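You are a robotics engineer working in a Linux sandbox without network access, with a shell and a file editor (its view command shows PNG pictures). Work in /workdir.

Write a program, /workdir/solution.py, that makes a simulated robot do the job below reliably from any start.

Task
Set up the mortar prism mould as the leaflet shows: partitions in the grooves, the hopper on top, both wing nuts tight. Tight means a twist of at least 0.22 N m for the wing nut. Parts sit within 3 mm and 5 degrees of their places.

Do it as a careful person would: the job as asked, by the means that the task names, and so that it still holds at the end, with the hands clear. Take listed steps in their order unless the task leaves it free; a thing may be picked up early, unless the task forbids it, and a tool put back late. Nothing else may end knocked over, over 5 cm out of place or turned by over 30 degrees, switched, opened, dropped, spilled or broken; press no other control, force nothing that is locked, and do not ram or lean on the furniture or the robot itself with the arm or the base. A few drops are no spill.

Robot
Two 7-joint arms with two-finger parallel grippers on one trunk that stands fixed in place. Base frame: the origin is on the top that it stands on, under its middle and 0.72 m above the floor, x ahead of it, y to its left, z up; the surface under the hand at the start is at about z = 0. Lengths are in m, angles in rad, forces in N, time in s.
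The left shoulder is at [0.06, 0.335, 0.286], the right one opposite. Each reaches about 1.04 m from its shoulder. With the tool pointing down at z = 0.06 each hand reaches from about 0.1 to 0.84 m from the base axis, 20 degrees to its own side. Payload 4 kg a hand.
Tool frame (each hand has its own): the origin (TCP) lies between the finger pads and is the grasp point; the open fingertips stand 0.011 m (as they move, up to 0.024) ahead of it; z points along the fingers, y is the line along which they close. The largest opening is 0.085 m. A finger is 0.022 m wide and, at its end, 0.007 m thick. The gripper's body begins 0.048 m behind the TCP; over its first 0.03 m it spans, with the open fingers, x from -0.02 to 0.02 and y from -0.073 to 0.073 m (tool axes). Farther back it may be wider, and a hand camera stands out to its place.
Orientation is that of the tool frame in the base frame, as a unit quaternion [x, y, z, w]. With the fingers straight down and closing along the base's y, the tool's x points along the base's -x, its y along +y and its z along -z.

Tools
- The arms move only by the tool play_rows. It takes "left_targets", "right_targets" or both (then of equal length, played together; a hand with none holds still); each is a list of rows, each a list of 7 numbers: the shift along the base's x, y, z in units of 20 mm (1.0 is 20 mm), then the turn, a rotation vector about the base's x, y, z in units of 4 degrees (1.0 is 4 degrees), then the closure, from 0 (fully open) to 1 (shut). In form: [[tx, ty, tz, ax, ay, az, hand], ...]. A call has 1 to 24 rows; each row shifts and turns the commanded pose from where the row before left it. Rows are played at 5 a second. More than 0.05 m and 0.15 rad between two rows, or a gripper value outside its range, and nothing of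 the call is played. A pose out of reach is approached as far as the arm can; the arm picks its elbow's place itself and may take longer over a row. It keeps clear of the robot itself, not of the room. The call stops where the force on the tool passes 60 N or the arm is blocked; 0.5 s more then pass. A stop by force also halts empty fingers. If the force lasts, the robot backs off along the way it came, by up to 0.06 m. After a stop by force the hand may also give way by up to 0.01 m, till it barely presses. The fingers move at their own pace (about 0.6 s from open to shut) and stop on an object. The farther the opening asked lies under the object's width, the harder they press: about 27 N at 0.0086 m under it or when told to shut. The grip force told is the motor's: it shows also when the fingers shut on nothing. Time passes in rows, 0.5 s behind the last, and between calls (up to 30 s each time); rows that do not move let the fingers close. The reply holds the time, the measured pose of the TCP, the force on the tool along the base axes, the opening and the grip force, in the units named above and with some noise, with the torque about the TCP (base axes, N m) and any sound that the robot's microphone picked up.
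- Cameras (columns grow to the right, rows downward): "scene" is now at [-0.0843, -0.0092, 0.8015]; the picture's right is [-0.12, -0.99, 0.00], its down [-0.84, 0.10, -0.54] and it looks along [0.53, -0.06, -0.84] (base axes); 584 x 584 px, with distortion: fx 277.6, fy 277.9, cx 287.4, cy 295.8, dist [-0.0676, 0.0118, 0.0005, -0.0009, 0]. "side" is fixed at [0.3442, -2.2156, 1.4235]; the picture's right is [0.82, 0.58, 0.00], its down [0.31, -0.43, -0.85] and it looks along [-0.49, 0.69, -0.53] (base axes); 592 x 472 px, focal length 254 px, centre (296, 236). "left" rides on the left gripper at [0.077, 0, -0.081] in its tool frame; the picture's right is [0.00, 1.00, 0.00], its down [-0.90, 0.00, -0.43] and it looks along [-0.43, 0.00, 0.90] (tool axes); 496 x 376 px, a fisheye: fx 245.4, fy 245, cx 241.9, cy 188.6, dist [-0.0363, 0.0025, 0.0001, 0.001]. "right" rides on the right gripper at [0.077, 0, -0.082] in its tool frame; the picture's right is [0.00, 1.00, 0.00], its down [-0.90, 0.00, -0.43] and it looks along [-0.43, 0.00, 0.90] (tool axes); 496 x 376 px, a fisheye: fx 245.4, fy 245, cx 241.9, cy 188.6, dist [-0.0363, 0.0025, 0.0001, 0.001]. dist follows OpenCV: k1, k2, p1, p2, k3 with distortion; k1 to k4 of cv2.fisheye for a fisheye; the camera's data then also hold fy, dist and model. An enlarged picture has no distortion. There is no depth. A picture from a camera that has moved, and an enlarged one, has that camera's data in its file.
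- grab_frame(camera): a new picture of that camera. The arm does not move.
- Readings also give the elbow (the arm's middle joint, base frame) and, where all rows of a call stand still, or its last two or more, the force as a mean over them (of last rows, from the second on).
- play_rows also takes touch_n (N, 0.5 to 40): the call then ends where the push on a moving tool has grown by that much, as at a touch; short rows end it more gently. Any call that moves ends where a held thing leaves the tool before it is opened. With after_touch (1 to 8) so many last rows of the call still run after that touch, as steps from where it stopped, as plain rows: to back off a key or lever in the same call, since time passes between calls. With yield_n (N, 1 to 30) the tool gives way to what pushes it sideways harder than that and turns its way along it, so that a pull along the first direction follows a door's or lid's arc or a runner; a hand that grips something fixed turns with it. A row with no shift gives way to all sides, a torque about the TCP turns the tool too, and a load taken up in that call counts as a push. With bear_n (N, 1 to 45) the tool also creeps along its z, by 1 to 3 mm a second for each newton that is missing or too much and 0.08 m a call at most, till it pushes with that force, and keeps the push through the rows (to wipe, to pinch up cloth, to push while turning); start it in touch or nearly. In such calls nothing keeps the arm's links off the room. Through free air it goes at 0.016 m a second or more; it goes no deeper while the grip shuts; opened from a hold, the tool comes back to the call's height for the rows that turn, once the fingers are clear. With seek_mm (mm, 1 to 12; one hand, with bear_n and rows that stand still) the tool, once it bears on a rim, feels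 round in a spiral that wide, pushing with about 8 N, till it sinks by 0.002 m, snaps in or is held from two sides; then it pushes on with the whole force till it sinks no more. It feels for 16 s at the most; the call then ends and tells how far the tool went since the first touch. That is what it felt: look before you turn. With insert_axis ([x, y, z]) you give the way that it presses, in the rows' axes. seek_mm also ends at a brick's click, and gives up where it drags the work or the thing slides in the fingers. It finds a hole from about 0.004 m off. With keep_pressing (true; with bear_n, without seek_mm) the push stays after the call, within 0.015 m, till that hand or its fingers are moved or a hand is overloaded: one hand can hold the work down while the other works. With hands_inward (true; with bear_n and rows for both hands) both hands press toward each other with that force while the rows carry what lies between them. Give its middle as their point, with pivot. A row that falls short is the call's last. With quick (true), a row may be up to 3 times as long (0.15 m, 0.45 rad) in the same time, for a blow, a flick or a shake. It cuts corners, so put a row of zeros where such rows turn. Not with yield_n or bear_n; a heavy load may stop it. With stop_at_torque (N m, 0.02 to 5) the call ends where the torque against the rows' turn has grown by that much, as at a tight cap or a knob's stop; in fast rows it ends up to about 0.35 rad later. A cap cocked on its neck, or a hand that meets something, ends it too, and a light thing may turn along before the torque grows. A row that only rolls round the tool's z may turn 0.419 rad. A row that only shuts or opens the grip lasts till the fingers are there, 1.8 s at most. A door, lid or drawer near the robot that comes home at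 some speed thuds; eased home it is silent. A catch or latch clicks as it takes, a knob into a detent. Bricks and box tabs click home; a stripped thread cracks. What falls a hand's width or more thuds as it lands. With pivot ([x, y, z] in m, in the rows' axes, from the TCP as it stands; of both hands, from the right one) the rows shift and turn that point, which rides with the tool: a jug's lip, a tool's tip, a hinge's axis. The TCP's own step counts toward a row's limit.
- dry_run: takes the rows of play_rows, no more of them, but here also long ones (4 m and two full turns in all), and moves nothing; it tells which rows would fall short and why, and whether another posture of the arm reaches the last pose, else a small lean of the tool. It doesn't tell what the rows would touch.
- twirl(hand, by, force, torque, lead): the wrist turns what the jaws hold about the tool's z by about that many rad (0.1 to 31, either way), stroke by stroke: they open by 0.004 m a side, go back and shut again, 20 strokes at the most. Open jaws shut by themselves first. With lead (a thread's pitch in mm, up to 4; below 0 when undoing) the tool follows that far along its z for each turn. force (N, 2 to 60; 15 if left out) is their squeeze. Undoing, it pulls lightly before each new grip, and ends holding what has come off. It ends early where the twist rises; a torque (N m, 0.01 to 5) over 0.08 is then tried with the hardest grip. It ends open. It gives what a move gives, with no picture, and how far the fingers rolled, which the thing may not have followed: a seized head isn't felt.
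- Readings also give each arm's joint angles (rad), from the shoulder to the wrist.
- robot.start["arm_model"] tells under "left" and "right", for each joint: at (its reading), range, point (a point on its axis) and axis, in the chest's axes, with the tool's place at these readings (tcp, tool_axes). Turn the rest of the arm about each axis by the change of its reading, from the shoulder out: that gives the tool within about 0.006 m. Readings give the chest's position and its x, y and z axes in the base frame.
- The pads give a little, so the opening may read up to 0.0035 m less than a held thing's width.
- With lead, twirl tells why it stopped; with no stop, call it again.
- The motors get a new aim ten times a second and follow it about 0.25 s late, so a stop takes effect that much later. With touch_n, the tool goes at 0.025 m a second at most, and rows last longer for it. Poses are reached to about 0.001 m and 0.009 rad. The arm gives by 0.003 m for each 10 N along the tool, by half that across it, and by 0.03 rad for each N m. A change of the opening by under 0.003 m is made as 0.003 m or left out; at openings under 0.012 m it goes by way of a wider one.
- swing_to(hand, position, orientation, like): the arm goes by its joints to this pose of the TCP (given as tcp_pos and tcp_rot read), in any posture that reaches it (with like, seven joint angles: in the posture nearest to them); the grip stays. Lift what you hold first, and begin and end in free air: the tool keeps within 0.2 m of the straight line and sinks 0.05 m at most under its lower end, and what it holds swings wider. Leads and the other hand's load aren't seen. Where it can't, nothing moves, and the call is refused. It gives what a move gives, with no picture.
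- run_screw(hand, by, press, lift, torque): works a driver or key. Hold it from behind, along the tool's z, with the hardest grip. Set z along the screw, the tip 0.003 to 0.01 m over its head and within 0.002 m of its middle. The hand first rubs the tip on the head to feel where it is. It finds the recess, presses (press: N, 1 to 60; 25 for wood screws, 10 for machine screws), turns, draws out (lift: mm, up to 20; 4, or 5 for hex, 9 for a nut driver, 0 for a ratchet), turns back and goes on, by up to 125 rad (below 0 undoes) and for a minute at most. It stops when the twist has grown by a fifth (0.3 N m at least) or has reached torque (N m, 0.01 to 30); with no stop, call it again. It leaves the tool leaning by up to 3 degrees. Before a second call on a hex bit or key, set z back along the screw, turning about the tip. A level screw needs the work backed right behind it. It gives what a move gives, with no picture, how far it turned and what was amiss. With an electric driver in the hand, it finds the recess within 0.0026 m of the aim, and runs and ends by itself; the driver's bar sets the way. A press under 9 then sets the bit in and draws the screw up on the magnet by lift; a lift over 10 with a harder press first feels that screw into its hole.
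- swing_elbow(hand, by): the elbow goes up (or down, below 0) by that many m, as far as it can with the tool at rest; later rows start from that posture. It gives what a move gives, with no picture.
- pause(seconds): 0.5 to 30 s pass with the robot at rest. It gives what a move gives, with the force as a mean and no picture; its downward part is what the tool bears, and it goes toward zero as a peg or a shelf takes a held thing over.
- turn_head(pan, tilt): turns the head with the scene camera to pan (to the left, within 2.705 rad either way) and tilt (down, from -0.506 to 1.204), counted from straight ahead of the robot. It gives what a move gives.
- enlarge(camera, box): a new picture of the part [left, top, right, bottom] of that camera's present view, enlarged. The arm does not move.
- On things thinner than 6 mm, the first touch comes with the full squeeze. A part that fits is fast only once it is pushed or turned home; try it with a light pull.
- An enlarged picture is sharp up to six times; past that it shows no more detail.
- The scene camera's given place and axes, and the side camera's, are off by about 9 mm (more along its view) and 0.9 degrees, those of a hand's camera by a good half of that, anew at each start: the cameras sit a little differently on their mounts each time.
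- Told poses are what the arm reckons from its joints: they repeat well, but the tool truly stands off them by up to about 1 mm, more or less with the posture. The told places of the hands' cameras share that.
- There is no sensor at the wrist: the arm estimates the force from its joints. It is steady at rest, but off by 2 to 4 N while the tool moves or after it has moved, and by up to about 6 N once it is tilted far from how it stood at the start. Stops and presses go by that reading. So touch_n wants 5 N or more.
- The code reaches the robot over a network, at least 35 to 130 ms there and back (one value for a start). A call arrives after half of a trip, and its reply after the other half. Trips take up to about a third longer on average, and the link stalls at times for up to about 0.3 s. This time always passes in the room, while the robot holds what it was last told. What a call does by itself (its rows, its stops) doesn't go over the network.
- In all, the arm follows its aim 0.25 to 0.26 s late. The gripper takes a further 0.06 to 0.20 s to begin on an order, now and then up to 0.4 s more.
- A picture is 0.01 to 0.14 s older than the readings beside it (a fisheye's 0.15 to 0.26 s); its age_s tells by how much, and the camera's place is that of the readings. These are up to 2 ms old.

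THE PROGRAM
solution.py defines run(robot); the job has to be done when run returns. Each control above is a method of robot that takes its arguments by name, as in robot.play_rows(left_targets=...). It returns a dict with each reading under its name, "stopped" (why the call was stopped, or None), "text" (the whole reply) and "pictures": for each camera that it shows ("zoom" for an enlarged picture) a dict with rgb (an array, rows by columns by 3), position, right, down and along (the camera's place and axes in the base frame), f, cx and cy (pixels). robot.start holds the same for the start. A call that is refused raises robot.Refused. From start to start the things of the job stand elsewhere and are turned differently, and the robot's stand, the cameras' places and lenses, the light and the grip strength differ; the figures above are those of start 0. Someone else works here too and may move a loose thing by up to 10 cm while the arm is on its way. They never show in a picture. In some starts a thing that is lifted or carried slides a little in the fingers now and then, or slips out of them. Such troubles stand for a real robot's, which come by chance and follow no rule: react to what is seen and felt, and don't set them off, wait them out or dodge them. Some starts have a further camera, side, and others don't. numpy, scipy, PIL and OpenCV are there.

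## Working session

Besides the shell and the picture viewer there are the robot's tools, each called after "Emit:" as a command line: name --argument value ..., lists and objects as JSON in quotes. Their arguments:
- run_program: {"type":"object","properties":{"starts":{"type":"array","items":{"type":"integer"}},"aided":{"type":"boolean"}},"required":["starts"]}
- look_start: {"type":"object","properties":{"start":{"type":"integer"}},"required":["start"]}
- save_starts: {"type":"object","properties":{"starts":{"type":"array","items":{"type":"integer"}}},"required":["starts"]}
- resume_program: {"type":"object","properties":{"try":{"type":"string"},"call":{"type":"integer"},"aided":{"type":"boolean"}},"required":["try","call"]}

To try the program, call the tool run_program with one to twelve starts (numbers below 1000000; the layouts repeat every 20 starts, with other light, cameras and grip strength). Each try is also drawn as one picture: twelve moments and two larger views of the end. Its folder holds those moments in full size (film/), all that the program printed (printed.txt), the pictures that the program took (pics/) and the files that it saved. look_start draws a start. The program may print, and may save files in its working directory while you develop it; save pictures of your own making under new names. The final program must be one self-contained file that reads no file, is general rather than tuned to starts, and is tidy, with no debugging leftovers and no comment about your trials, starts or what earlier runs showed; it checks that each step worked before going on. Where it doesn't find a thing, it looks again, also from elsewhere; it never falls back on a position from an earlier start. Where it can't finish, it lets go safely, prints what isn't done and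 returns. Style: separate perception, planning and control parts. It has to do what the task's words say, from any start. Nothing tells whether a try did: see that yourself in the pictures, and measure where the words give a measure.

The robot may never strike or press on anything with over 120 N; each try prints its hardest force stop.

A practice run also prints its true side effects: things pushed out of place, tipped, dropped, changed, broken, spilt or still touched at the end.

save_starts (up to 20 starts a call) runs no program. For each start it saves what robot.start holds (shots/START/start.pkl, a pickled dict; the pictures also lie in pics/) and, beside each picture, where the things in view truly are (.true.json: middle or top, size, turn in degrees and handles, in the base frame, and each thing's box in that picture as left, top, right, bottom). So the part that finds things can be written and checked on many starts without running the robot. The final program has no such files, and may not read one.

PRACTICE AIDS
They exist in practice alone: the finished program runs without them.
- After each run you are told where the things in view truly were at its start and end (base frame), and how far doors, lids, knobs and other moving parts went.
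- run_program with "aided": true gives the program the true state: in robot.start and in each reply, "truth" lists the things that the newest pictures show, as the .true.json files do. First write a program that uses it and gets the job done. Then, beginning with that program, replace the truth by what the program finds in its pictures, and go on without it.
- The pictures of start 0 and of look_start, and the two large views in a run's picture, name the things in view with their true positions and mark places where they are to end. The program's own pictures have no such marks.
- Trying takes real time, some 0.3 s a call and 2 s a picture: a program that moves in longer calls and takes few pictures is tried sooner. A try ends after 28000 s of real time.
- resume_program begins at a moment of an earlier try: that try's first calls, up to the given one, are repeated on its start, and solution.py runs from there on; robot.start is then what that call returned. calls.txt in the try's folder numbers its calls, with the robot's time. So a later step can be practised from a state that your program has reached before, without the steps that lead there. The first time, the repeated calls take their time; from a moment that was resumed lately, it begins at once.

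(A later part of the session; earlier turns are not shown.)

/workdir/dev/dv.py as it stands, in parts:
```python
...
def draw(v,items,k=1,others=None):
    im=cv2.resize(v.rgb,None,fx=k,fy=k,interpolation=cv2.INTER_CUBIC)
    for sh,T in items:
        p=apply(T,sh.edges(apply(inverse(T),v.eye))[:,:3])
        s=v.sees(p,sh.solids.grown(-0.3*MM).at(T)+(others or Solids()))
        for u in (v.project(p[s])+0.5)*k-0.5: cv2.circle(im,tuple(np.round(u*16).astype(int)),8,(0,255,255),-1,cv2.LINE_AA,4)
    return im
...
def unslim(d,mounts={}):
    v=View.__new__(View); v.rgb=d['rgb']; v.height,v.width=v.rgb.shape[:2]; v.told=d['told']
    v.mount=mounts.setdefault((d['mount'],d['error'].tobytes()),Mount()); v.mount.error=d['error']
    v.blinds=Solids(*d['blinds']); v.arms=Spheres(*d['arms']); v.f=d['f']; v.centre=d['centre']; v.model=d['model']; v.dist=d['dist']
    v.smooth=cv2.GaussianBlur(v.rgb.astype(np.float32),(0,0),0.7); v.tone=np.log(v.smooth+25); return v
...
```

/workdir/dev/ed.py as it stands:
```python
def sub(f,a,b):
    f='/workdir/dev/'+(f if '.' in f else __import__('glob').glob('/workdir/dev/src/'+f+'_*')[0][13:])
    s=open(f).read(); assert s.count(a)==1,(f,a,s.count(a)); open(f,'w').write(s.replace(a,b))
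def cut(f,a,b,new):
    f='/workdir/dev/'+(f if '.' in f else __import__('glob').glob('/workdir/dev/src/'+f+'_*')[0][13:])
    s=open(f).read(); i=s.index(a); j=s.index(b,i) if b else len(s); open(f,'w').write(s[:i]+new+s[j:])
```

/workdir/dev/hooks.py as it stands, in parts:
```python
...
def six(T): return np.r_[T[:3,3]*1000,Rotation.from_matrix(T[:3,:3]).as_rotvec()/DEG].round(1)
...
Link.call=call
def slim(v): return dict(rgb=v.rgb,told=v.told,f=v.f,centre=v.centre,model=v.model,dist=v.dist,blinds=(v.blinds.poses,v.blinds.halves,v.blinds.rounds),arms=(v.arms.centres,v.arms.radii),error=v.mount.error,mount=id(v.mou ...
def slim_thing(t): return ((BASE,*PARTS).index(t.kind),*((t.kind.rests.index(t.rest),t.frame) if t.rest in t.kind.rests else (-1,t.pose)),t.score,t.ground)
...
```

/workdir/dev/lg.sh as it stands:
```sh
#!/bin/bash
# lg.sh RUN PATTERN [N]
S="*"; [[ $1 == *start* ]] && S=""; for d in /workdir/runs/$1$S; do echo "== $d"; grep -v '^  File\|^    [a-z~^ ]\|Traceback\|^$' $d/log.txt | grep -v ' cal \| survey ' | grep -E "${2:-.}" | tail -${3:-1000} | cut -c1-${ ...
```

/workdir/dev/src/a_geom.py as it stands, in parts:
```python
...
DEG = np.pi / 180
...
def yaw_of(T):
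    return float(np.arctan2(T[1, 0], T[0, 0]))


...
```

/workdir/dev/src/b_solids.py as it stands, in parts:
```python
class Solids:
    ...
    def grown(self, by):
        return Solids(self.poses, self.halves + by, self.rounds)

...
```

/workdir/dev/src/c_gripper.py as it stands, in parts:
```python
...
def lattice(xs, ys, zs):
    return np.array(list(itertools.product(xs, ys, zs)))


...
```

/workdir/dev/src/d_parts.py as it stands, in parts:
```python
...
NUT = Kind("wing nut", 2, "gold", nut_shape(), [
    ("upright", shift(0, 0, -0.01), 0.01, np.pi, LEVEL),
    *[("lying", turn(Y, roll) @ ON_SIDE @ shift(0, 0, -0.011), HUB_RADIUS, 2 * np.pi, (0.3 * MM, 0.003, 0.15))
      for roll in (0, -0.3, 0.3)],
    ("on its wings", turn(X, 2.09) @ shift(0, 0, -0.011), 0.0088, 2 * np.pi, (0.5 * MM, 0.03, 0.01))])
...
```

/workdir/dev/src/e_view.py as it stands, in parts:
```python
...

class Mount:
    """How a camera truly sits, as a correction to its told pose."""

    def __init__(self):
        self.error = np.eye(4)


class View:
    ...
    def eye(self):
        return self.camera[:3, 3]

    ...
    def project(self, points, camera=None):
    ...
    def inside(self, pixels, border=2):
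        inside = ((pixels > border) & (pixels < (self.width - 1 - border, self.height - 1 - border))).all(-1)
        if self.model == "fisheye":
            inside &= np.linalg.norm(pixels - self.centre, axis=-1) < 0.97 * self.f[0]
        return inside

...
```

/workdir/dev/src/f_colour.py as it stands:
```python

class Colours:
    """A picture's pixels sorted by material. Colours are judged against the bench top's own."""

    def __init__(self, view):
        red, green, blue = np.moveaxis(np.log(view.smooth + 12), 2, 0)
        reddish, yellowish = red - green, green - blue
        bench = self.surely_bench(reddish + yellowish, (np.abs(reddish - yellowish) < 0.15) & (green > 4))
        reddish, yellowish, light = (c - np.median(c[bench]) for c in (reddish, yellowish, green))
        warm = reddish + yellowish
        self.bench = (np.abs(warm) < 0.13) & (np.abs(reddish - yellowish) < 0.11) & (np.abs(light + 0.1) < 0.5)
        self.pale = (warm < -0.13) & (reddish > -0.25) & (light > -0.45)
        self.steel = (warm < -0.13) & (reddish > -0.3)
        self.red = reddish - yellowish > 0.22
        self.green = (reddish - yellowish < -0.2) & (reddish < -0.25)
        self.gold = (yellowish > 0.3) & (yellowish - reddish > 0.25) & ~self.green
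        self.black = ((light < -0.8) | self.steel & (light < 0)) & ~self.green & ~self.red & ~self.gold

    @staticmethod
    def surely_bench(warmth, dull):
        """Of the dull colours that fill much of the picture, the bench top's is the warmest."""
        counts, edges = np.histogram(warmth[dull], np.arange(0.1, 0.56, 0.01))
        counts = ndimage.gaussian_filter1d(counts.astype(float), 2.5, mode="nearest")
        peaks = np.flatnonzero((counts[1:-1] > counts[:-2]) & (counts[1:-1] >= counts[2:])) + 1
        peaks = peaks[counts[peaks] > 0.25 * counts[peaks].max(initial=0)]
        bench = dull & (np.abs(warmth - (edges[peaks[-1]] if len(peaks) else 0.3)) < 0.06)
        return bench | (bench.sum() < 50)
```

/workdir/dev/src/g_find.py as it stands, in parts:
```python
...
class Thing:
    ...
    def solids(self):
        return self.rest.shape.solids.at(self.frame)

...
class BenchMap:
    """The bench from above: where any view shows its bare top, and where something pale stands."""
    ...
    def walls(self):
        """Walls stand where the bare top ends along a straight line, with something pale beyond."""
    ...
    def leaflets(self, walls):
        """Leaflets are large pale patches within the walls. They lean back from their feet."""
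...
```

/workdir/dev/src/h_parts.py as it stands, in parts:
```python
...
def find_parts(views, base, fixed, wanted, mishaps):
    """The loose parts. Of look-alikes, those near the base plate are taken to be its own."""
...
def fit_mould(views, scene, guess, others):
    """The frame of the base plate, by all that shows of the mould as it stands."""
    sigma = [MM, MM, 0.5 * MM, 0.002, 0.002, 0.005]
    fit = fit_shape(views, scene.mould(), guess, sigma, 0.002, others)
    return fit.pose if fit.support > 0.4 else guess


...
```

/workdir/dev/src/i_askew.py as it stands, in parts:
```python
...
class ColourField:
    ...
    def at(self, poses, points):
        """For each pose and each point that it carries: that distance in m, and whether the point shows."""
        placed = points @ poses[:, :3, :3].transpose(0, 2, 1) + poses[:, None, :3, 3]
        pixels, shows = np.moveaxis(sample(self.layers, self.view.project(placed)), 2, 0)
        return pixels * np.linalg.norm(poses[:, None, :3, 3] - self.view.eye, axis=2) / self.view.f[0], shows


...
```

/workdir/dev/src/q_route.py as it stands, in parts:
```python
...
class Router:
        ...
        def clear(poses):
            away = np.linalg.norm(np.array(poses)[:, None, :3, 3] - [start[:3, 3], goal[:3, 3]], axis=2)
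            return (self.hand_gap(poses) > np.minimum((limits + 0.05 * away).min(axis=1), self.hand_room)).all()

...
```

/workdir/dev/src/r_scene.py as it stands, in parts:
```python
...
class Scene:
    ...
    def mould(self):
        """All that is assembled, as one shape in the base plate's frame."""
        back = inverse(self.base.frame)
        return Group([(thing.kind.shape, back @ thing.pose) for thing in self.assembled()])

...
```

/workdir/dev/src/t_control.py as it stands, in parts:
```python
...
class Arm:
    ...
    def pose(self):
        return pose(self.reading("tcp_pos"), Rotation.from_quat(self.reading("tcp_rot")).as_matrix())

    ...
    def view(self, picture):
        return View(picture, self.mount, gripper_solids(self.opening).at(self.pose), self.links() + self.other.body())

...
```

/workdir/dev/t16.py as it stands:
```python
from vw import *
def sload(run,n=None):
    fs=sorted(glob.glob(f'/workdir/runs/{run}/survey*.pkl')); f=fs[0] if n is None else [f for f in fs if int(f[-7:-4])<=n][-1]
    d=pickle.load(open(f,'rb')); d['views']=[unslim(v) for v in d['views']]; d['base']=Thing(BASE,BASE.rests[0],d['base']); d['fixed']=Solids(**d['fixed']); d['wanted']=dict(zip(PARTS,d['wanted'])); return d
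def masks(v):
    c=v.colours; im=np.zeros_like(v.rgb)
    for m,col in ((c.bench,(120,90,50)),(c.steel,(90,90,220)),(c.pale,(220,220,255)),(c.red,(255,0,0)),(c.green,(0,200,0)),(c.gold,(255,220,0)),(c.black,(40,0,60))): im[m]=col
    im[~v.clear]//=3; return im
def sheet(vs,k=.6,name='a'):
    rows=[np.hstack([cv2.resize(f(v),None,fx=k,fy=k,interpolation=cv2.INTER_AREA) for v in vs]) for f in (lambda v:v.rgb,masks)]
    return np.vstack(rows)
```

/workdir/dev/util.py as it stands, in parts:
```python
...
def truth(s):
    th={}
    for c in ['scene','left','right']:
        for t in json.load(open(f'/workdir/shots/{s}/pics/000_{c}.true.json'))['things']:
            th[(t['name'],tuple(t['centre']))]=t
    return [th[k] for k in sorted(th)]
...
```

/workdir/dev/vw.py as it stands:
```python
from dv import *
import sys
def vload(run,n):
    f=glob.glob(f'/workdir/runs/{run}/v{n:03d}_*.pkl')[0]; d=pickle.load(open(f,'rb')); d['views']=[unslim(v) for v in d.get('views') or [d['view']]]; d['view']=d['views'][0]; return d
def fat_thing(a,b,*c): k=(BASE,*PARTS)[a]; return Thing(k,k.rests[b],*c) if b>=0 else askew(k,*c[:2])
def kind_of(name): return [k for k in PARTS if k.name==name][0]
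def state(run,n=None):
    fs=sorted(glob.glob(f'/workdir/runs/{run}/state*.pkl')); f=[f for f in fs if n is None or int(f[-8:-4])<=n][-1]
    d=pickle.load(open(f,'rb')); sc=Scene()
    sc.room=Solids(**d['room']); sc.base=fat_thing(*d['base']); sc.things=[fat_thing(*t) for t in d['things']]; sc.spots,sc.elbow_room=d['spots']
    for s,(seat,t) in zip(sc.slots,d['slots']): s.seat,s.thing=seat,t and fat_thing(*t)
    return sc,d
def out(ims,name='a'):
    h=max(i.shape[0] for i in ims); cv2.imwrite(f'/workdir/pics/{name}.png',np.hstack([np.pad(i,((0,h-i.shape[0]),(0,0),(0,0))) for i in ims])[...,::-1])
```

```bash
cd /workdir/dev; export OMP_NUM_THREADS=1; python3 - <<'E'
from ed import *
sub('e','''class Mount:
    """How a camera truly sits, as a correction to its told pose."""

    def __init__(self):
        self.error = np.eye(4)
''','''class Mount:
    """How a camera truly sits, as a correction to its told pose, and the colour that it gives the bench top."""

    def __init__(self):
        self.error, self.bench_colour = np.eye(4), None
''')
cut('f','class Colours',None,'''def bench_colour(view, shades):
    """The commonest of a picture's shades over the work area: the bench top's reddishness, yellowishness and light."""
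    pixels = view.project(lattice(np.arange(0.1, 0.55, 0.006), np.arange(-0.55, 0.42, 0.006), [0]))
    columns, rows = pixels[view.inside(pixels)].astype(int).T
    shades = shades[rows, columns][view.clear[rows, columns]]
    ticks = np.arange(-0.3, 0.6, 0.01)
    counts = ndimage.gaussian_filter(np.histogram2d(shades[:, 0], shades[:, 1], ticks)[0], 1.5)
    peak = ticks[list(np.unravel_index(counts.argmax(), counts.shape))] + 0.005
    return np.median(shades[(np.abs(shades[:, :2] - peak) < 0.04).all(axis=1)], axis=0)


class Colours:
    """A picture's pixels sorted by material. Colours are judged against the bench top's in the camera's first picture."""

    def __init__(self, view):
        red, green, blue = np.moveaxis(np.log(view.smooth + 12), 2, 0)
        shades = np.dstack([red - green, green - blue, green])
        if view.mount.bench_colour is None:
            view.mount.bench_colour = bench_colour(view, shades)
        shades = shades - view.mount.bench_colour
        bench = (np.abs(shades) < (0.04, 0.04, 0.8)).all(axis=2)
        if bench.mean() > 0.02:
            shades -= np.median(shades[bench], axis=0)
        reddish, yellowish, light = np.moveaxis(shades, 2, 0)
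        warm = reddish + yellowish
        self.bench = (np.abs(warm) < 0.13) & (np.abs(reddish - yellowish) < 0.11) & (np.abs(light + 0.1) < 0.5)
        self.pale = (warm < -0.13) & (reddish > -0.25) & (light > -0.45)
        self.steel = (warm < -0.13) & (reddish > -0.3)
        self.red = reddish - yellowish > 0.22
        self.green = (reddish - yellowish < -0.2) & (reddish < -0.25)
        self.gold = (yellowish > 0.3) & (yellowish - reddish > 0.25) & ~self.green
        self.black = ((light < -0.8) | self.steel & (light < 0)) & ~self.green & ~self.red & ~self.gold
''')
sub('hooks.py',"error=v.mount.error,mount=id(v.mount))","error=v.mount.error,mount=id(v.mount),tint=v.mount.bench_colour)")
sub('dv.py',"v.mount.error=d['error']\n","v.mount.error=d['error']; v.mount.bench_colour=d.get('tint',v.mount.bench_colour)\n")
E
python3 - <<'E'
from t16 import *
import os
for run in sorted(r for r in os.listdir('../runs') if r[:3] in('054','055')):
    d=sload(run); m=BenchMap(d['views']); w=m.walls(); l=m.leaflets(w)
    th=find_parts(d['views'],d['base'],(w+l).grown(.005)+d['base'].solids,d['wanted'],[])
    # tint drift in close views
    dr=[]
    for f in sorted(glob.glob(f'../runs/{run}/v*_see.pkl')):
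        v=vload(run,int(f.split('/')[-1][1:4]))['view']
        if v.mount.bench_colour is None: continue
        L=np.log(v.smooth+12); sh=np.dstack([L[...,0]-L[...,1],L[...,1]-L[...,2],L[...,1]])-v.mount.bench_colour
        b=(np.abs(sh)<(.04,.04,.8)).all(2); dr.append((b.mean(),*np.median(sh[b],axis=0)))
    dr=np.array(dr or [[0]*4])
    print(run,[(round(yaw_of(T)/DEG),round(T[:3,3]@T[:3,0]-.5,2)) for T in w.poses],len(l)//2,''.join(t.kind.name[0] for t in th),'min%.2f'%min(t.score for t in th),'share %.2f'%dr[:,0].min(),dr[:,1:].min(0).round(2),dr[:,1:].max(0).round(2),flush=True)
E
```

```text
054_start0 [(0, np.float64(0.75)), (89, np.float64(0.45))] 2 eepppphssww min0.62 share 0.13 [-0.01 -0.01 -0.24] [0.02 0.03 0.06]
054_start1 [(0, np.float64(0.7)), (90, np.float64(0.44))] 2 eepppphssww min0.57 share 0.23 [-0.01 -0.02 -0.27] [0.01 0.01 0.08]
054_start10 [(0, np.float64(0.75)), (90, np.float64(0.45))] 2 eepppphssww min0.73 share 0.40 [-0.   -0.01 -0.59] [ 0.01  0.01 -0.11]
054_start11 [(0, np.float64(0.75)), (90, np.float64(0.65))] 2 eepppphssww min0.68 share 0.16 [-0.   -0.01 -0.34] [0.03 0.02 0.05]
054_start15 [(0, np.float64(0.74)), (89, np.float64(0.45))] 2 eepppphssww min0.72 share 0.25 [-0.   -0.01 -0.38] [0.02 0.01 0.07]
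054_start17 [(0, np.float64(0.75)), (89, np.float64(0.5))] 2 eepppphssww min0.62 share 0.20 [-0.   -0.02 -0.39] [0.02 0.02 0.06]
054_start18 [(0, np.float64(0.75)), (90, np.float64(0.65))] 2 eepppphssww min0.70 share 0.19 [-0.   -0.02 -0.46] [ 0.02  0.02 -0.08]
054_start3 [(0, np.float64(0.7)), (90, np.float64(0.45))] 2 eepppphssww min0.70 share 0.24 [-0.   -0.01 -0.34] [ 0.01 -0.    0.12]
054_start4 [(0, np.float64(0.75)), (90, np.float64(0.45))] 2 eepppphssww min0.61 share 0.36 [-0.   -0.02 -0.3 ] [0.02 0.01 0.12]
054_start5 [(0, np.float64(0.75)), (90, np.float64(0.45))] 2 eepppphssww min0.64 share 0.21 [-0.01 -0.01 -0.4 ] [0.01 0.02 0.02]
054_start6 [(0, np.float64(0.7)), (90, np.float64(0.49))] 2 eepppphssww min0.69 share 0.22 [-0.01 -0.02 -0.45] [0.02 0.02 0.07]
054_start7 [(0, np.float64(0.75)), (89, np.float64(0.45))] 2 eepppphssww min0.69 share 0.23 [-0.01 -0.01 -0.33] [0.02 0.01 0.06]
055_start101 [(0, np.float64(0.7)), (90, np.float64(0.45))] 2 eepppphssww min0.68 share 0.39 [-0.   -0.   -0.53] [ 0.02  0.02 -0.07]
055_start102 [(0, np.float64(0.75)), (89, np.float64(0.45))] 2 eepppphssww min0.73 share 0.32 [-0.  -0.  -0.1] [ 0.    0.01 -0.06]
055_start103 [(0, np.float64(0.7)), (90, np.float64(0.45))] 2 eepppphssww min0.74 share 0.16 [-0.   -0.01 -0.29] [ 0.    0.   -0.01]
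055_start104 [(0, np.float64(0.75)), (90, np.float64(0.45))] 2 eepppphssww min0.55 share 0.36 [-0.   -0.01 -0.42] [0.02 0.02 0.05]
055_start106 [(0, np.float64(0.7)), (89, np.float64(0.5))] 2 eepppphssww min0.75 share 0.00 [0 0 0] [0 0 0]
055_start108 [(0, np.float64(0.75)), (89, np.float64(0.45))] 2 eepppphssww min0.65 share 0.39 [-0.01 -0.01 -0.36] [0.01 0.02 0.1 ]
055_start109 [(0, np.float64(0.75)), (89, np.float64(0.65))] 2 eepppphssww min0.64 share 0.32 [-0.   -0.02 -0.42] [0.02 0.01 0.02]
055_start112 [(0, np.float64(0.75)), (90, np.float64(0.55))] 2 eepppphssww min0.73 share 0.34 [-0.01 -0.02 -0.29] [0.01 0.01 0.05]
055_start113 [(0, np.float64(0.75)), (90, np.float64(0.45))] 2 eepppphssww min0.72 share 0.38 [-0.01 -0.01 -0.23] [0.02 0.03 0.09]
055_start114 [(0, np.float64(0.75)), (90, np.float64(0.55))] 2 eepppphssww min0.68 share 0.32 [-0.01 -0.01 -0.31] [0.01 0.   0.03]
055_start116 [(0, np.float64(0.75)), (90, np.float64(0.45))] 2 eepppphssww min0.66 share 0.20 [-0.   -0.02 -0.3 ] [0.02 0.02 0.05]
055_start119 [(0, np.float64(0.74)), (90, np.float64(0.65))] 2 eepppphssww min0.70 share 0.36 [-0.01 -0.02 -0.33] [0.01 0.01 0.14]
```

```bash
cd /workdir/dev; P='PLAN|SETB|TRUE| see |grasp|!|INJECT|lowered|down|held|misfit wing|started'; ./lg.sh 055_start113 "$P" 42 175; ./lg.sh 055_start116 "$P" 40 175
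```

```text
== /workdir/runs/055_start113
 574 p125 907s   held [-0.5 -0.4  0.2 -0.4 -0.9  0.1] 0.95 146
 577 p126 909s   held [-0.3  0.1 -0.3 -0.4  0.3  0.5] 0.93 147
 579 p126 911s   lowered [-0.3  1.5  1.5  0.2  0.1  0.1] [-2.1 -0.4 -1.3]
 580 p126 917s started [ 0.3387 -0.2218  0.1219] 0.0179 [-0.1 -1.1 -0.8] [0.2, -0.14, -0.06]
 581 p126 918s   ! play_rows heard: thud
 585 p127 921s   misfit wing nut [-1.9426 -0.2462  3.058 ] 0.1
 585 p127 921s SETBACK Lost('the wing nut does not sit right')
 632 p143 974s   misfit wing nut [-2.1355 -1.2702 -8.2713] 0.3
 632 p143 974s   misfit wing nut [ 0.6499 -1.7765 -6.7155] 0.4
 637 p144 987s  see wing nut lying (0.4594 -0.1035 0.0089) -84 s0.87 was [ 1.8 -0.2  0.5 -0.1  5.1 -0.1]
 637 p144 987s PLAN right -> wing nut upright (0.3910 -0.3330 0.0100) -129 s1.00 pitch0 roll-8 bite4 open29 c2.0
 642 p144 996s   grasp w=0.0131 22.9
 648 p145 1003s   held [ 0.4 -1.1  0.2  0.1 -3.5  4.4] 0.84 111
 650 p145 1007s   down [ 406.2 -347.9   27.3 -111.2  -54.3   22.9] [ 0.5 -0.3  0.3] 0.0131
 658 p147 1014s  see wing nut lying (0.3783 -0.3204 0.0089) -104 s0.87 was [ -1.8 -17.9  -1.1   2.   -8.7  25. ]
 662 p148 1019s  see wing nut lying (0.3788 -0.3203 0.0089) -103 s0.93 was [-0.2  0.5 -0.   0.1  3.5  0.8]
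 666 p149 1022s  see wing nut lying (0.3789 -0.3204 0.0089) -104 s0.95 was [ 0.1  0.1  0.  -0.1 -2.4 -0.3]
 666 p149 1022s PLAN right -> wing nut upright (0.3910 -0.3330 0.0100) -104 s1.00 pitch-25 roll-0 bite4 open29 c2.9
 671 p149 1031s   grasp w=0.0131 22.6
 676 p150 1036s   held [ 2.8  0.1  0.4  0.2  0.  -6.3] 0.77 111
 678 p150 1040s   down [ 409.6 -340.    25.4 -112.3  -57.8   36.3] [-1.   0.7  2.2] 0.0131
 686 p152 1048s  see wing nut upright (0.3925 -0.3329 0.0100) 75 s0.94 was [ -0.5   1.4  -0.    0.   -0.1 178.3]
 686 p152 1048s PLAN right slot pitch0 roll0 bite10 open34 c1.6
 691 p152 1056s   grasp w=0.0179 22.9
 696 p153 1061s   held [-0.2 -0.5  0.4 -0.3 -0.8 -0.2] 0.94 144
 699 p154 1063s   held [-0.3  0.6 -0.8  0.   0.   0.1] 0.94 148
 701 p154 1066s   lowered [ 0.3 -0.4  2.3 -0.4 -0.2  0.1] [ 0.9 -0.4 -1.8]
 702 p154 1072s started [ 0.3352 -0.2218  0.1214] 0.0179 [ 0.3  0.3 -2.3] [0.08, 0.07, -0.05]
 707 p155 1076s   misfit wing nut [ 1.1015 -4.0691  1.5473] 0.8
 707 p155 1076s SETBACK Lost('no part for this step can be found and taken')
 770 p171 1171s   misfit wing nut [-0.1941  0.1496 -6.8394] 0.2
 770 p171 1171s SETBACK Lost('no part for this step can be found and taken')
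 826 p187 1310s   misfit wing nut [-0.014  -1.1598 -8.2207] 0.3
 826 p187 1310s   TRUE wing nut [0.348, -0.212, 0.021] 117.0 90 ('lying', array([10.,  5., -7.]))
 826 p187 1310s SETBACK Lost('no part for this step can be found and taken')
 876 p203 1390s   misfit wing nut [ 1.3041 -1.1823 -6.8304] 0.3
 876 p203 1390s SETBACK Lost('no part for this step can be found and taken')
 939 p219 1509s   misfit wing nut [ 0.1929 -2.5012 -7.2911] 0.2
 939 p219 1509s SETBACK Lost('no part for this step can be found and taken')
 993 p235 1649s   misfit wing nut [ 0.3439 -1.977  -7.6178] 0.0
 993 p235 1649s   TRUE wing nut [0.348, -0.212, 0.021] 117.0 90 ('upright', array([ -3., -25.,  47.]))
 993 p235 1649s SETBACK Lost('no part for this step can be found and taken')
== /workdir/runs/055_start116
 448 p97 728s   lowered [-0.8 -0.3 -0.2 -0.2  0.3  0.2] [-2.  -0.1  2.7]
 459 p99 740s  see sleeve upright (0.5080 0.1314 0.0130) -0 s0.91 was [ 0.3 -0.5 -0.2  0.1  0.  -0. ]
 459 p99 740s PLAN left slot pitch0 roll-0 bite16 open38 c1.6
 464 p99 747s   grasp w=0.0212 38.7
 469 p100 752s   held [-0.5 -0.1  0.  -0.1 -0.1  0. ] 0.94 80
 472 p101 754s   held [-0.3  0.2 -0.4  0.1 -0.2 -0. ] 0.93 79
 474 p101 758s   lowered [-0.1  0.1  0.   0.2  0.3  0. ] [-0.9  2.1  1.3]
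 486 p103 777s  see wing nut lying (0.4526 -0.1285 0.0089) 67 s0.93 was [-0.6  1.4  0.2 -0.1 -6.8  0.3]
 486 p103 777s PLAN right -> wing nut upright (0.4330 -0.3330 0.0100) 157 s1.00 pitch0 roll16 bite4 open30 c2.8
 494 p103 788s SETBACK Lost('the jaws do not close on the wing nut as planned')
 552 p119 918s   misfit wing nut [-2.3279  1.8405 -8.4989] 0.4
 552 p119 918s   misfit wing nut [ 0.3007 -2.7292 -7.2096] 0.3
 557 p120 928s  see wing nut lying (0.4445 -0.1234 0.0089) 77 s0.89 was [-0.4  2.3 -0.   0.  -8.8 -0. ]
 557 p120 928s PLAN right -> wing nut upright (0.4120 -0.3330 0.0100) 167 s1.00 pitch0 roll-16 bite4 open24 c5.3
 562 p120 938s   ! play_rows stopped in row 1 (right hand): the held thing left the tool; the commanded pose is now the measured one
 565 p120 941s SETBACK Lost('the jaws do not close on the wing nut as planned')
 616 p136 1017s   misfit wing nut [-0.6643  1.4159 -8.2783] 0.4
 616 p136 1017s   misfit wing nut [ 1.1319 -3.0651 -7.3188] 0.2
 621 p137 1030s  see wing nut lying (0.5129 0.0292 0.0089) 79 s0.95 was [-0.6  2.4  0.  -0.4 12.2  0.3]
 621 p137 1030s PLAN right -> wing nut upright (0.3910 -0.3330 0.0100) 124 s1.00 pitch25 roll-0 bite4 open29 c3.5
 626 p137 1039s   grasp w=0.0132 38.9
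 633 p138 1048s   held [ 0.1 -1.3  0.4  0.7 -0.8 11.9] 0.94 93
 635 p138 1052s   down [ 374.1 -346.3   25.8 -118.4   39.4  -31.9] [-0.9 -0.8  2.4] 0.0132
 647 p140 1069s  see wing nut upright (0.3898 -0.3328 0.0100) 118 s0.93 was [ 0.8  0.8 -0.  -0.  -0.  -5.5]
 647 p140 1069s PLAN right slot pitch0 roll0 bite10 open34 c1.7
 652 p140 1076s   grasp w=0.0180 38.3
 660 p141 1098s   held [-0.3 -0.1 -0.1 -0.  -0.6  0.1] 0.94 148
 663 p142 1100s   held [-0.2 -0.4 -0.2  0.  -0.1  0.1] 0.96 144
 665 p142 1102s   lowered [ 0.3  0.8 -0.   0.1 -0.3 -0. ] [-1.2 -1.1  2.8]
 666 p142 1108s started [ 0.3332 -0.2202  0.1183] 0.0176 [-6.  -5.8  0.2] [-0.11, 0.01, -0.05]
 671 p143 1113s   misfit wing nut [-1.5611 -0.0968 -1.5066] 0.2
 671 p143 1113s SETBACK Lost('no part for this step can be found and taken')
 738 p159 1240s   misfit wing nut [ 0.6647 -2.5628 -7.936 ] 0.2
 738 p159 1240s SETBACK Lost('no part for this step can be found and taken')
 796 p175 1360s   misfit wing nut [-0.0112 -2.5311 -7.0953] 0.3
 796 p175 1360s SETBACK Lost('no part for this step can be found and taken')
 846 p191 1430s   misfit wing nut [ 0.2282 -1.2548 -8.063 ] 0.5
 846 p191 1430s SETBACK Lost('no part for this step can be found and taken')
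 909 p207 1556s   misfit wing nut [ 1.0581 -2.7477 -7.5242] 0.3
 909 p207 1556s SETBACK Lost('no part for this step can be found and taken')
```

```bash
cd /workdir/dev; export OMP_NUM_THREADS=1; grep -n 'TRUE\|survey\|seated? wing\|misfit wing\|PLAN\|mould' ../runs/055_start113/log.txt | tail -62 | head -44 | cut -c1-190; python3 - <<'E'
from t16 import *
ims=[]
for run,ns in (('055_start113',(126,127,154,155)),('055_start116',(103,120,142,143))):
    ims.append(np.hstack([cv2.resize(vload(run,n)['view'].rgb,(460,460)) for n in ns]))
out([np.vstack(ims)])
E
```

```text
103: 258 p57 403s PLAN right slot pitch0 roll-0 bite18 open72 c1.5
109: 317 p73 479s   mould [ 0.4 -0.1 -1.7 -0.1 -0.1  0.2] 
112: 317 p73 479s survey hopper askew (0.3816 -0.2468 0.0311) 30 s0.90; sleeve upright (0.4881 -0.1683 0.0127) -0 s0.81; sleeve lying (0.5664 0.1237 0.0689) 59 s0.53; wing nut lying (0.4602 
113: 317 p73 479s   TRUE clamp sleeve [0.453, -0.241, 0.013] 62.0 0 ('upright', array([35., 73., -0.]))
116: 321 p74 496s PLAN right slot pitch0 roll-18 bite18 open72 c1.3
120: 335 p76 514s   mould [ 1.2  0.5  0.7 -0.  -0.1  0.3] 
122: 342 p77 522s   mould [ 1.5 -0.3  0.6 -0.1 -0.1  0.5] 
129: 402 p93 630s   mould [ 1.4 -0.1  0.6 -0.1 -0.1  0.4] 
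132: 402 p93 630s   mould [ 1.4 -0.2  0.6 -0.2 -0.1  0.3] 
135: 402 p93 630s survey sleeve upright (0.4886 -0.1677 0.0127) -0 s0.86; sleeve upright (0.4547 -0.2414 0.0125) -0 s0.79; wing nut lying (0.4608 -0.0482 0.0086) -174 s0.76; wing nut lying (
138: 406 p94 642s PLAN right slot pitch0 roll-0 bite16 open38 c1.1
145: 472 p110 766s   mould [ 1.3  0.2 -0.2 -0.1  0.   0.4] 
148: 472 p110 766s   mould [ 1.3  0.2 -0.2 -0.1  0.   0.4] 
151: 472 p110 766s survey sleeve upright (0.4891 -0.1673 0.0126) 0 s0.83; sleeve upright (0.4540 -0.2509 0.0125) 0 s0.78; wing nut lying (0.4617 -0.0477 0.0087) -173 s0.82; wing nut lying (0
154: 477 p111 779s PLAN right slot pitch0 roll-0 bite16 open38 c1.2
158: 491 p113 794s   mould [ 0.5  0.6 -0.1 -0.   0.   0.3] 
160: 498 p114 802s   mould [ 1.2 -0.2  0.4 -0.   0.1  0.1] 
167: 506 p115 818s PLAN left slot pitch0 roll-0 bite16 open38 c2.1
172: 522 p117 839s   mould [ 1.2 -0.2  0.   0.  -0.  -0. ] 
174: 529 p118 847s   mould [ 1.1  0.  -0.   0.  -0.   0. ] 
180: 540 p120 866s PLAN right -> wing nut upright (0.4540 -0.3120 0.0100) -174 s1.00 pitch0 roll8 bite4 open29 c2.1
188: 564 p124 894s PLAN right slot pitch0 roll-0 bite10 open34 c1.7
192: 577 p126 909s   mould [ 1.2 -0.3  0.4  0.  -0.   0.2] 
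196: 585 p127 921s   mould [ 0.5  0.5  0.3 -0.   0.1  0.2] 
197: 585 p127 921s   misfit wing nut [-1.9426 -0.2462  3.058 ] 0.1
198: 585 p127 921s   seated? wing nut 0.29 144
201: 632 p143 974s   mould [ 0.7 -0.2  0.2 -0.1  0.2  0.4] 
202: 632 p143 974s   misfit wing nut [-2.1355 -1.2702 -8.2713] 0.3
203: 632 p143 974s   seated? wing nut 0.33 292
204: 632 p143 974s   mould [ 0.7 -0.3  0.2 -0.2  0.3  0.4] 
205: 632 p143 974s   misfit wing nut [ 0.6499 -1.7765 -6.7155] 0.4
206: 632 p143 974s   seated? wing nut 0.42 318
207: 632 p143 974s survey wing nut lying (0.4594 -0.1018 0.0084) -84 s0.83; wing nut lying (0.3497 -0.2117 0.0209) -64 s0.78
210: 637 p144 987s PLAN right -> wing nut upright (0.3910 -0.3330 0.0100) -129 s1.00 pitch0 roll-8 bite4 open29 c2.0
219: 666 p149 1022s PLAN right -> wing nut upright (0.3910 -0.3330 0.0100) -104 s1.00 pitch-25 roll-0 bite4 open29 c2.9
226: 686 p152 1048s PLAN right slot pitch0 roll0 bite10 open34 c1.6
230: 699 p154 1063s   mould [ 1.4 -0.2  0.3  0.  -0.   0.1] 
233: 707 p155 1076s   mould [ 0.5  0.7  0.5 -0.   0.1  0.2] 
234: 707 p155 1076s   misfit wing nut [ 1.1015 -4.0691  1.5473] 0.8
235: 707 p155 1076s   seated? wing nut 0.64 137
238: 770 p171 1171s   mould [ 1.3 -0.2  0.1 -0.  -0.1  0.3] 
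239: 770 p171 1171s   misfit wing nut [-0.1941  0.1496 -6.8394] 0.2
240: 770 p171 1171s   seated? wing nut 0.43 149
241: 770 p171 1171s survey wing nut lying (0.3503 -0.2108 0.0206) -64 s0.79
```

View /workdir/pics/a.png

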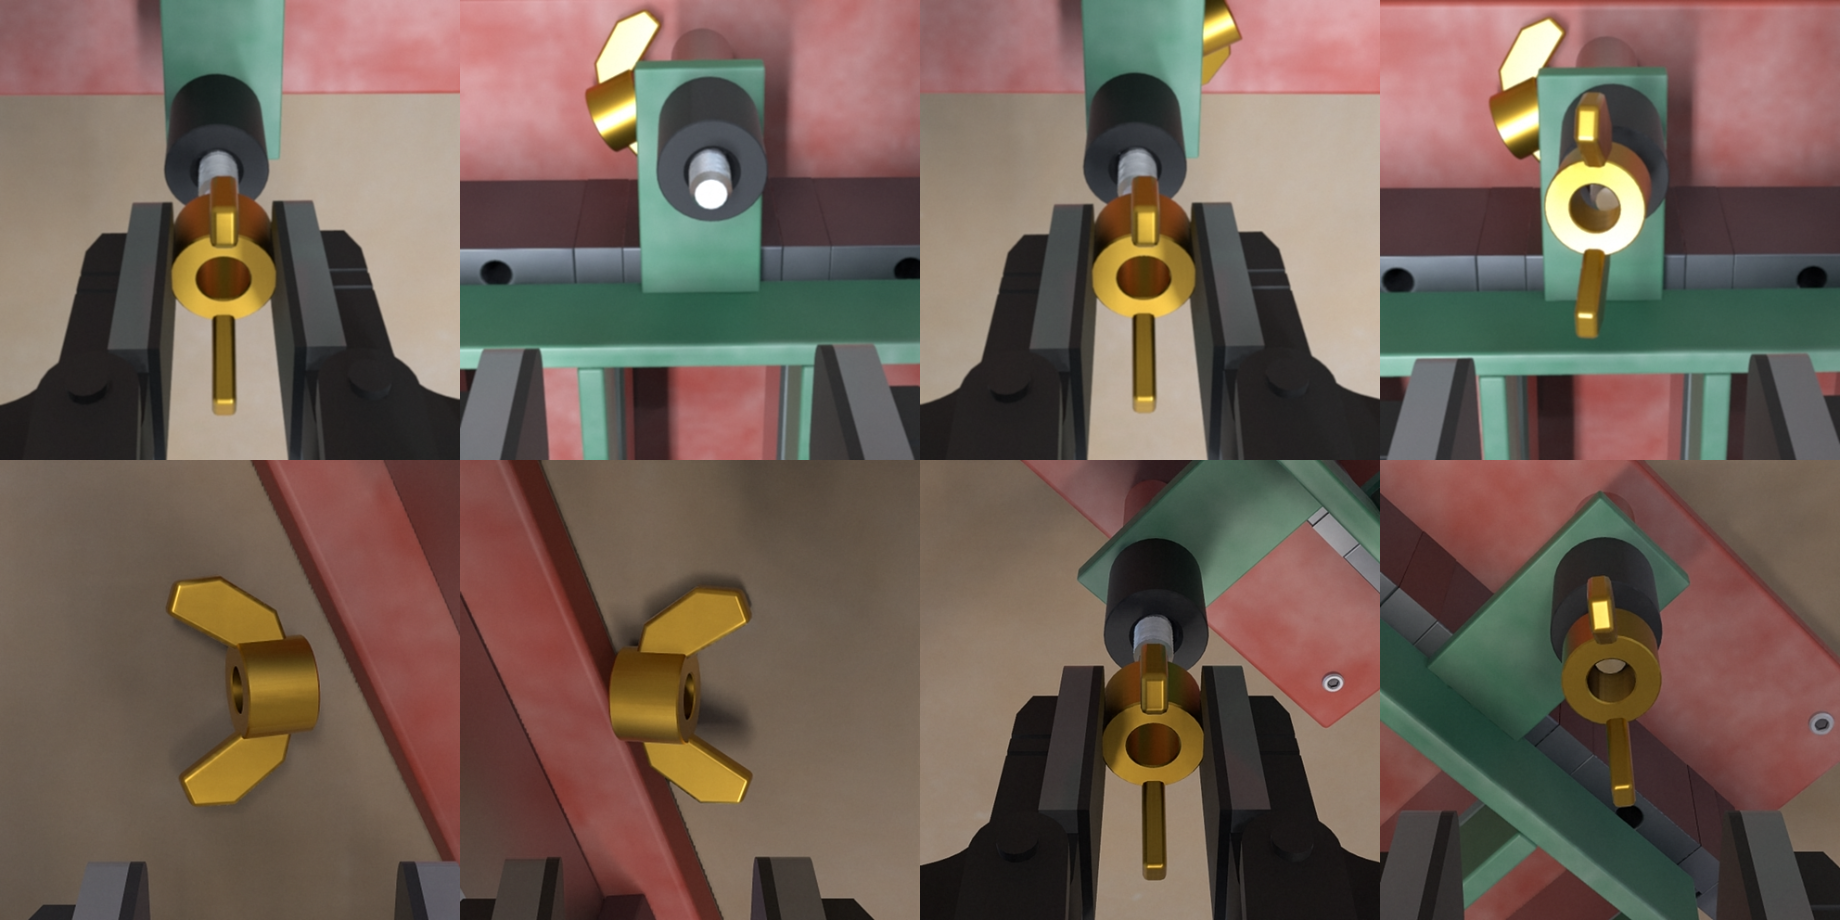

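```bash
cd /workdir/dev; for d in ../runs/05[45]_*; do awk -v d=${d##*/} '/lowered/{l=$0} /held/{h=$0} /mould/{m=$0} /started/{s=$0; getline; while($0 !~ /misfit/ && (getline)>0); sub(/.*lowered/,"",l); sub(/.*started/,"",s); sub(/.*nut/,"",$0); print d, l, "|", s, "|", $0}' $d/log.txt; done | tr -s ' ' | cut -c1-200
```

```text
054_start10 [-0.3 0.3 0.2 0.2 0.2 -0.1] [3.5 2. 1.5] | [ 0.3327 -0.2188 0.1178] 0.018 [ 2.4 -4.2 0.5] [-0.77, 0.06, -0.08] | [-0.1713 0.7463 -0.663 ] 0.6
054_start10 [-0.1 -0. 0.4 -0.1 -0.1 -0.1] [1.4 1.2 4. ] | [0.3331 0.0356 0.1175] 0.0177 [4.3 1.8 0.2] [-0.74, 0.03, -0.06] | [ 0.0683 -0.1567 0.5072] 0.2
054_start11 [-0.4 -0. 1.2 0.1 0.4 -0.1] [-0.8 -0.5 0.9] | [ 0.3326 -0.0199 0.1176] 0.018 [ 0.1 -1.4 -3.6] [0.32, 0.18, 0.06] | [-0.2431 0.3655 -0.6719] 0.4
054_start11 [-0.3 0.6 0.8 0.2 -0. -0.3] [-1.5 2. 2. ] | [0.333 0.2347 0.1175] 0.018 [-1.9 5.6 -1.5] [-0.2, -0.28, 0.09] | [-0.7361 -0.0991 0.7672] 0.3
054_start15 [-0.5 0.1 0.5 -0.3 -0.2 0. ] [-1.2 -0.7 1.8] | [ 0.3325 -0.2212 0.1192] 0.018 [-2.7 -0.2 0.5] [-0.03, -0.21, 0.18] | [-0.0734 -0.0233 0.5666] 0.4
054_start15 [-0.5 0.5 0.8 0.1 -0.2 -0.2] [-1.9 0.7 1.5] | [0.3331 0.0355 0.1187] 0.018 [-0.3 -3.1 -0.3] [0.03, -0.05, 0.12] | [-0.1845 -0.3255 0.4822] 0.1
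054_start17 [-0.2 0.6 0.4 0.2 0.1 0. ] [0.3 0.3 2.3] | [ 0.3334 -0.1704 0.1192] 0.018 [-1.2 -3.1 -0.6] [0.32, 0.38, 0.09] | [-0.48 -0.0545 -0.8503] 0.4
054_start17 [-0.2 -0.1 0.5 0.2 -0.4 0.2] [ 1.9 -1.2 2. ] | [0.3327 0.0861 0.1182] 0.018 [ 4.1 -1.2 -0.4] [0.13, 0.15, -0.03] | [0.1489 0.0787 0.06 ] 0.2
054_start18 [-0.5 0.1 1. -0.4 0.2 -0.1] [1.4 0.4 0.9] | [ 0.3306 -0.0225 0.1181] 0.0166 [-3.9 -0.3 0.2] [0.08, 0.09, 0.09] | [-0.4477 0.2496 -0.2446] 0.3
054_start18 [ 0.1 0.4 1.1 -0.1 0.2 0.1] [1.3 0.5 2.6] | [0.3313 0.2338 0.1184] 0.0181 [-0.2 3.5 0.2] [0.42, 0.19, 0.01] | [-0.2868 -0.0228 0.3234] 0.0
054_start4 [-0.2 1. -0.3 0.1 0.2 0. ] [-0.9 -2.2 -0.1] | [ 0.3331 -0.2208 0.1185] 0.018 [-7.5 0.3 -0.9] [0.36, 0.1, -0.17] | [-0.9363 0.1104 -1.4245] 0.7
054_start4 [-0.3 -0.3 1.1 0. 0.2 0.4] [-0.2 -0.1 1. ] | [0.3319 0.0348 0.1239] 0.018 [ 6.1 -3.5 -5.8] [-0.21, 0.25, 0.02] | [-0.3676 -1.005 0.6278] 0.1
054_start5 [-0.6 1.1 0.5 0.1 0.4 0.1] [-1.6 -1.9 1.5] | [ 0.3337 -0.221 0.1185] 0.018 [-3.3 -0.2 -1.2] [0.16, 0.17, -0.06] | [-0.9008 -0.0558 -0.2376] 0.3
054_start5 [-0.5 0.1 -0.1 -0.1 0. 0. ] [ 0.1 -1.8 1.3] | [0.3338 0.0357 0.1181] 0.018 [-0.3 -4. -2.5] [0.34, -0.09, 0.0] | [-0.6552 -0.0209 -0.2712] 0.0
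054_start7 [ 0.2 1.4 1.7 0.3 -0.1 -0.3] [-1.6 1.9 -1. ] | [ 0.3338 -0.2205 0.1197] 0.0168 [-5.3 -0.4 -1.3] [-0.38, 0.05, -0.13] | [-1.8273 -0.0733 0.8293] 0.2
054_start7 [-0.2 0.3 0.7 -0. 0.4 -0.1] [1. 1.1 0. ] | [0.333 0.0357 0.1178] 0.018 [-0.1 4.1 -3.2] [-0.01, 0.05, 0.16] | [ 0.0985 -0.0957 0.3024] 0.6
055_start101 [-0.3 0.6 1. -0.1 -0.1 0. ] [ 1. -1. -2.4] | [ 0.2832 -0.2227 0.1188] 0.0165 [-5. -1.6 -4.9] [-0.19, 0.04, -0.15] | [-0.4748 -0.5634 0.7579] 0.3
055_start101 [-0.7 0.3 0.7 -0.1 0.3 0.3] [1.7 0.1 2.5] | [0.2836 0.038 0.118 ] 0.0167 [ 4.8 -0.6 1. ] [0.13, 0.39, 0.29] | [-0.4862 -0.2004 0.1486] 0.4
055_start104 [-0. -0.3 1. -0.3 0.2 0.1] [-0.8 -0.1 -0.1] | [ 0.3328 -0.2217 0.1184] 0.0179 [-4. 1.4 -3.7] [-0.15, -0.14, -0.13] | [ 0.1568 -0.8826 0.2506] 0.3
055_start104 [-0.4 0.5 0.5 0.1 0.1 -0.2] [-0.3 -0.2 3. ] | [0.3322 0.0368 0.1185] 0.0179 [ 0.4 -3.4 -1.1] [0.07, -0.11, 0.1] | [0.7725 0.0009 0.0101] 0.2
055_start108 [-0.5 0.3 0.8 0.1 0.4 -0.1] [ 0.5 -1.1 0.2] | [ 0.3327 -0.2209 0.1181] 0.018 [-2.9 -2. -1.7] [0.04, 0.08, 0.23] | [-0.7942 0.0249 -0.0492] 0.1
055_start109 [-0. 0.4 0.6 -0.1 0.1 -0.4] [-0.1 -1.2 0.1] | [ 0.333 -0.0194 0.1181] 0.018 [-1.1 -2.9 -1.9] [-0.12, 0.39, 0.09] | [-1.1004 -0.2342 -0.4714] 0.2
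055_start109 [-0.2 0.5 0.5 0.2 0. -0.5] [-0.5 -0.4 2.6] | [0.3333 0.2356 0.1184] 0.018 [-3.5 1.6 0.3] [0.21, 0.18, -0.19] | [-0.3965 0.0178 -0.0695] 0.2
055_start112 [-0.2 0.7 0.4 -0.1 -0.2 -0.2] [0.4 1.1 1.8] | [ 0.3319 -0.1195 0.1175] 0.0179 [ 1.7 2.9 -1.2] [-0.34, 0.16, 0.24] | [-0.4431 0.1954 -0.8093] 0.1
055_start112 [-0.6 -0.2 0.6 0.1 -0.1 0. ] [-1.9 1. 1. ] | [0.3334 0.1354 0.119 ] 0.0179 [-1.1 0. 1.6] [-0.05, -0.17, -0.12] | [-0.2134 -0.1511 0.2519] 0.0
055_start113 [-0.3 1.5 1.5 0.2 0.1 0.1] [-2.1 -0.4 -1.3] | [ 0.3387 -0.2218 0.1219] 0.0179 [-0.1 -1.1 -0.8] [0.2, -0.14, -0.06] | [-1.9426 -0.2462 3.058 ] 0.1
055_start113 [ 0.3 -0.4 2.3 -0.4 -0.2 0.1] [ 0.9 -0.4 -1.8] | [ 0.3352 -0.2218 0.1214] 0.0179 [ 0.3 0.3 -2.3] [0.08, 0.07, -0.05] | [ 1.1015 -4.0691 1.5473] 0.8
055_start116 [ 0.3 0.8 -0. 0.1 -0.3 -0. ] [-1.2 -1.1 2.8] | [ 0.3332 -0.2202 0.1183] 0.0176 [-6. -5.8 0.2] [-0.11, 0.01, -0.05] | [-1.5611 -0.0968 -1.5066] 0.2
055_start119 [ 0.4 1. 0.6 -0. 0.3 -0.3] [-1.1 1.2 2.2] | [ 0.3328 -0.0199 0.1179] 0.0179 [-6.3 0.7 -0.1] [0.23, -0.3, 0.06] | [-1.3242 0.144 0.2816] 0.1
055_start119 [-0.8 0.9 0.4 -0. 0.4 0.4] [1.5 0.6 0.6] | [0.3326 0.2353 0.1186] 0.0179 [-6.5 2.4 1.3] [-0.27, 0.42, 0.16] | [-1.4146 -0.0399 0.1299] 0.3
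```

```bash
cd /workdir/dev; export OMP_NUM_THREADS=1; grep ' cal \|misfit sleeve\|misfit hopper' ../runs/055_start113/log.txt | cut -c1-150; python3 - <<'E'
from t16 import *
from util import truth
print([(t['name'],t['centre'],t['yaw']) for t in truth(13) if 'base' in t['name']])
run='055_start113'; ims=[]
for n,c in ((125,574),(126,577),(154,699)):
    sc,d=state(run,c); v=vload(run,n); B=d['arms'][1][1]
    fr=fit_mould(v['views'],sc,B,NUT.shape.solids.at(v['guess'])); print(six(B),six(fr))
    ims.append(cv2.resize(draw(v['view'],[(sc.mould(),fr)],1.5,NUT.shape.solids.at(v['guess'])),(620,620)))
out(ims)
E
```

```text
  25 p6 35s cal [334.  -92.7  -0.    0.   -0.    0.2] 0.87 [-1.8 -0.3 -4.3  0.4  0.6  0.3]
  58 p16 108s cal [333.  -91.1   0.    0.    0.    0.4] 0.95 [-7.1  1.1  1.   0.3 -0.3  0.1]
 317 p73 479s   misfit hopper [0.8615 0.8776 0.5329] 1.6
 342 p77 522s   misfit hopper [-0.6974  1.0636 -0.1761] 0.4
 402 p93 630s   misfit sleeve [-0.7885  1.3382 -1.0452] 0.1
 402 p93 630s   misfit sleeve [ 0.1139 -0.9249 -0.1975] 0.2
 472 p110 766s   misfit sleeve [-6.1507 -1.1662  0.1893] 0.1
 472 p110 766s   misfit sleeve [-0.247  -3.8224  0.5351] 0.4
 498 p114 802s   misfit sleeve [-2.4651 -0.0403 -0.2765] 0.1
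 529 p118 847s   misfit sleeve [ 0.0482 -0.2047 -0.3373] 0.3
[]
[334.05 -92.71  -0.     0.    -0.     0.23] [334.05 -92.71  -0.     0.    -0.     0.23]
[334.05 -92.71  -0.     0.    -0.     0.23] [335.24 -93.04   0.35   0.02  -0.01   0.41]
[334.05 -92.71  -0.     0.    -0.     0.23] [335.39 -92.9    0.24   0.03  -0.04   0.33]
```

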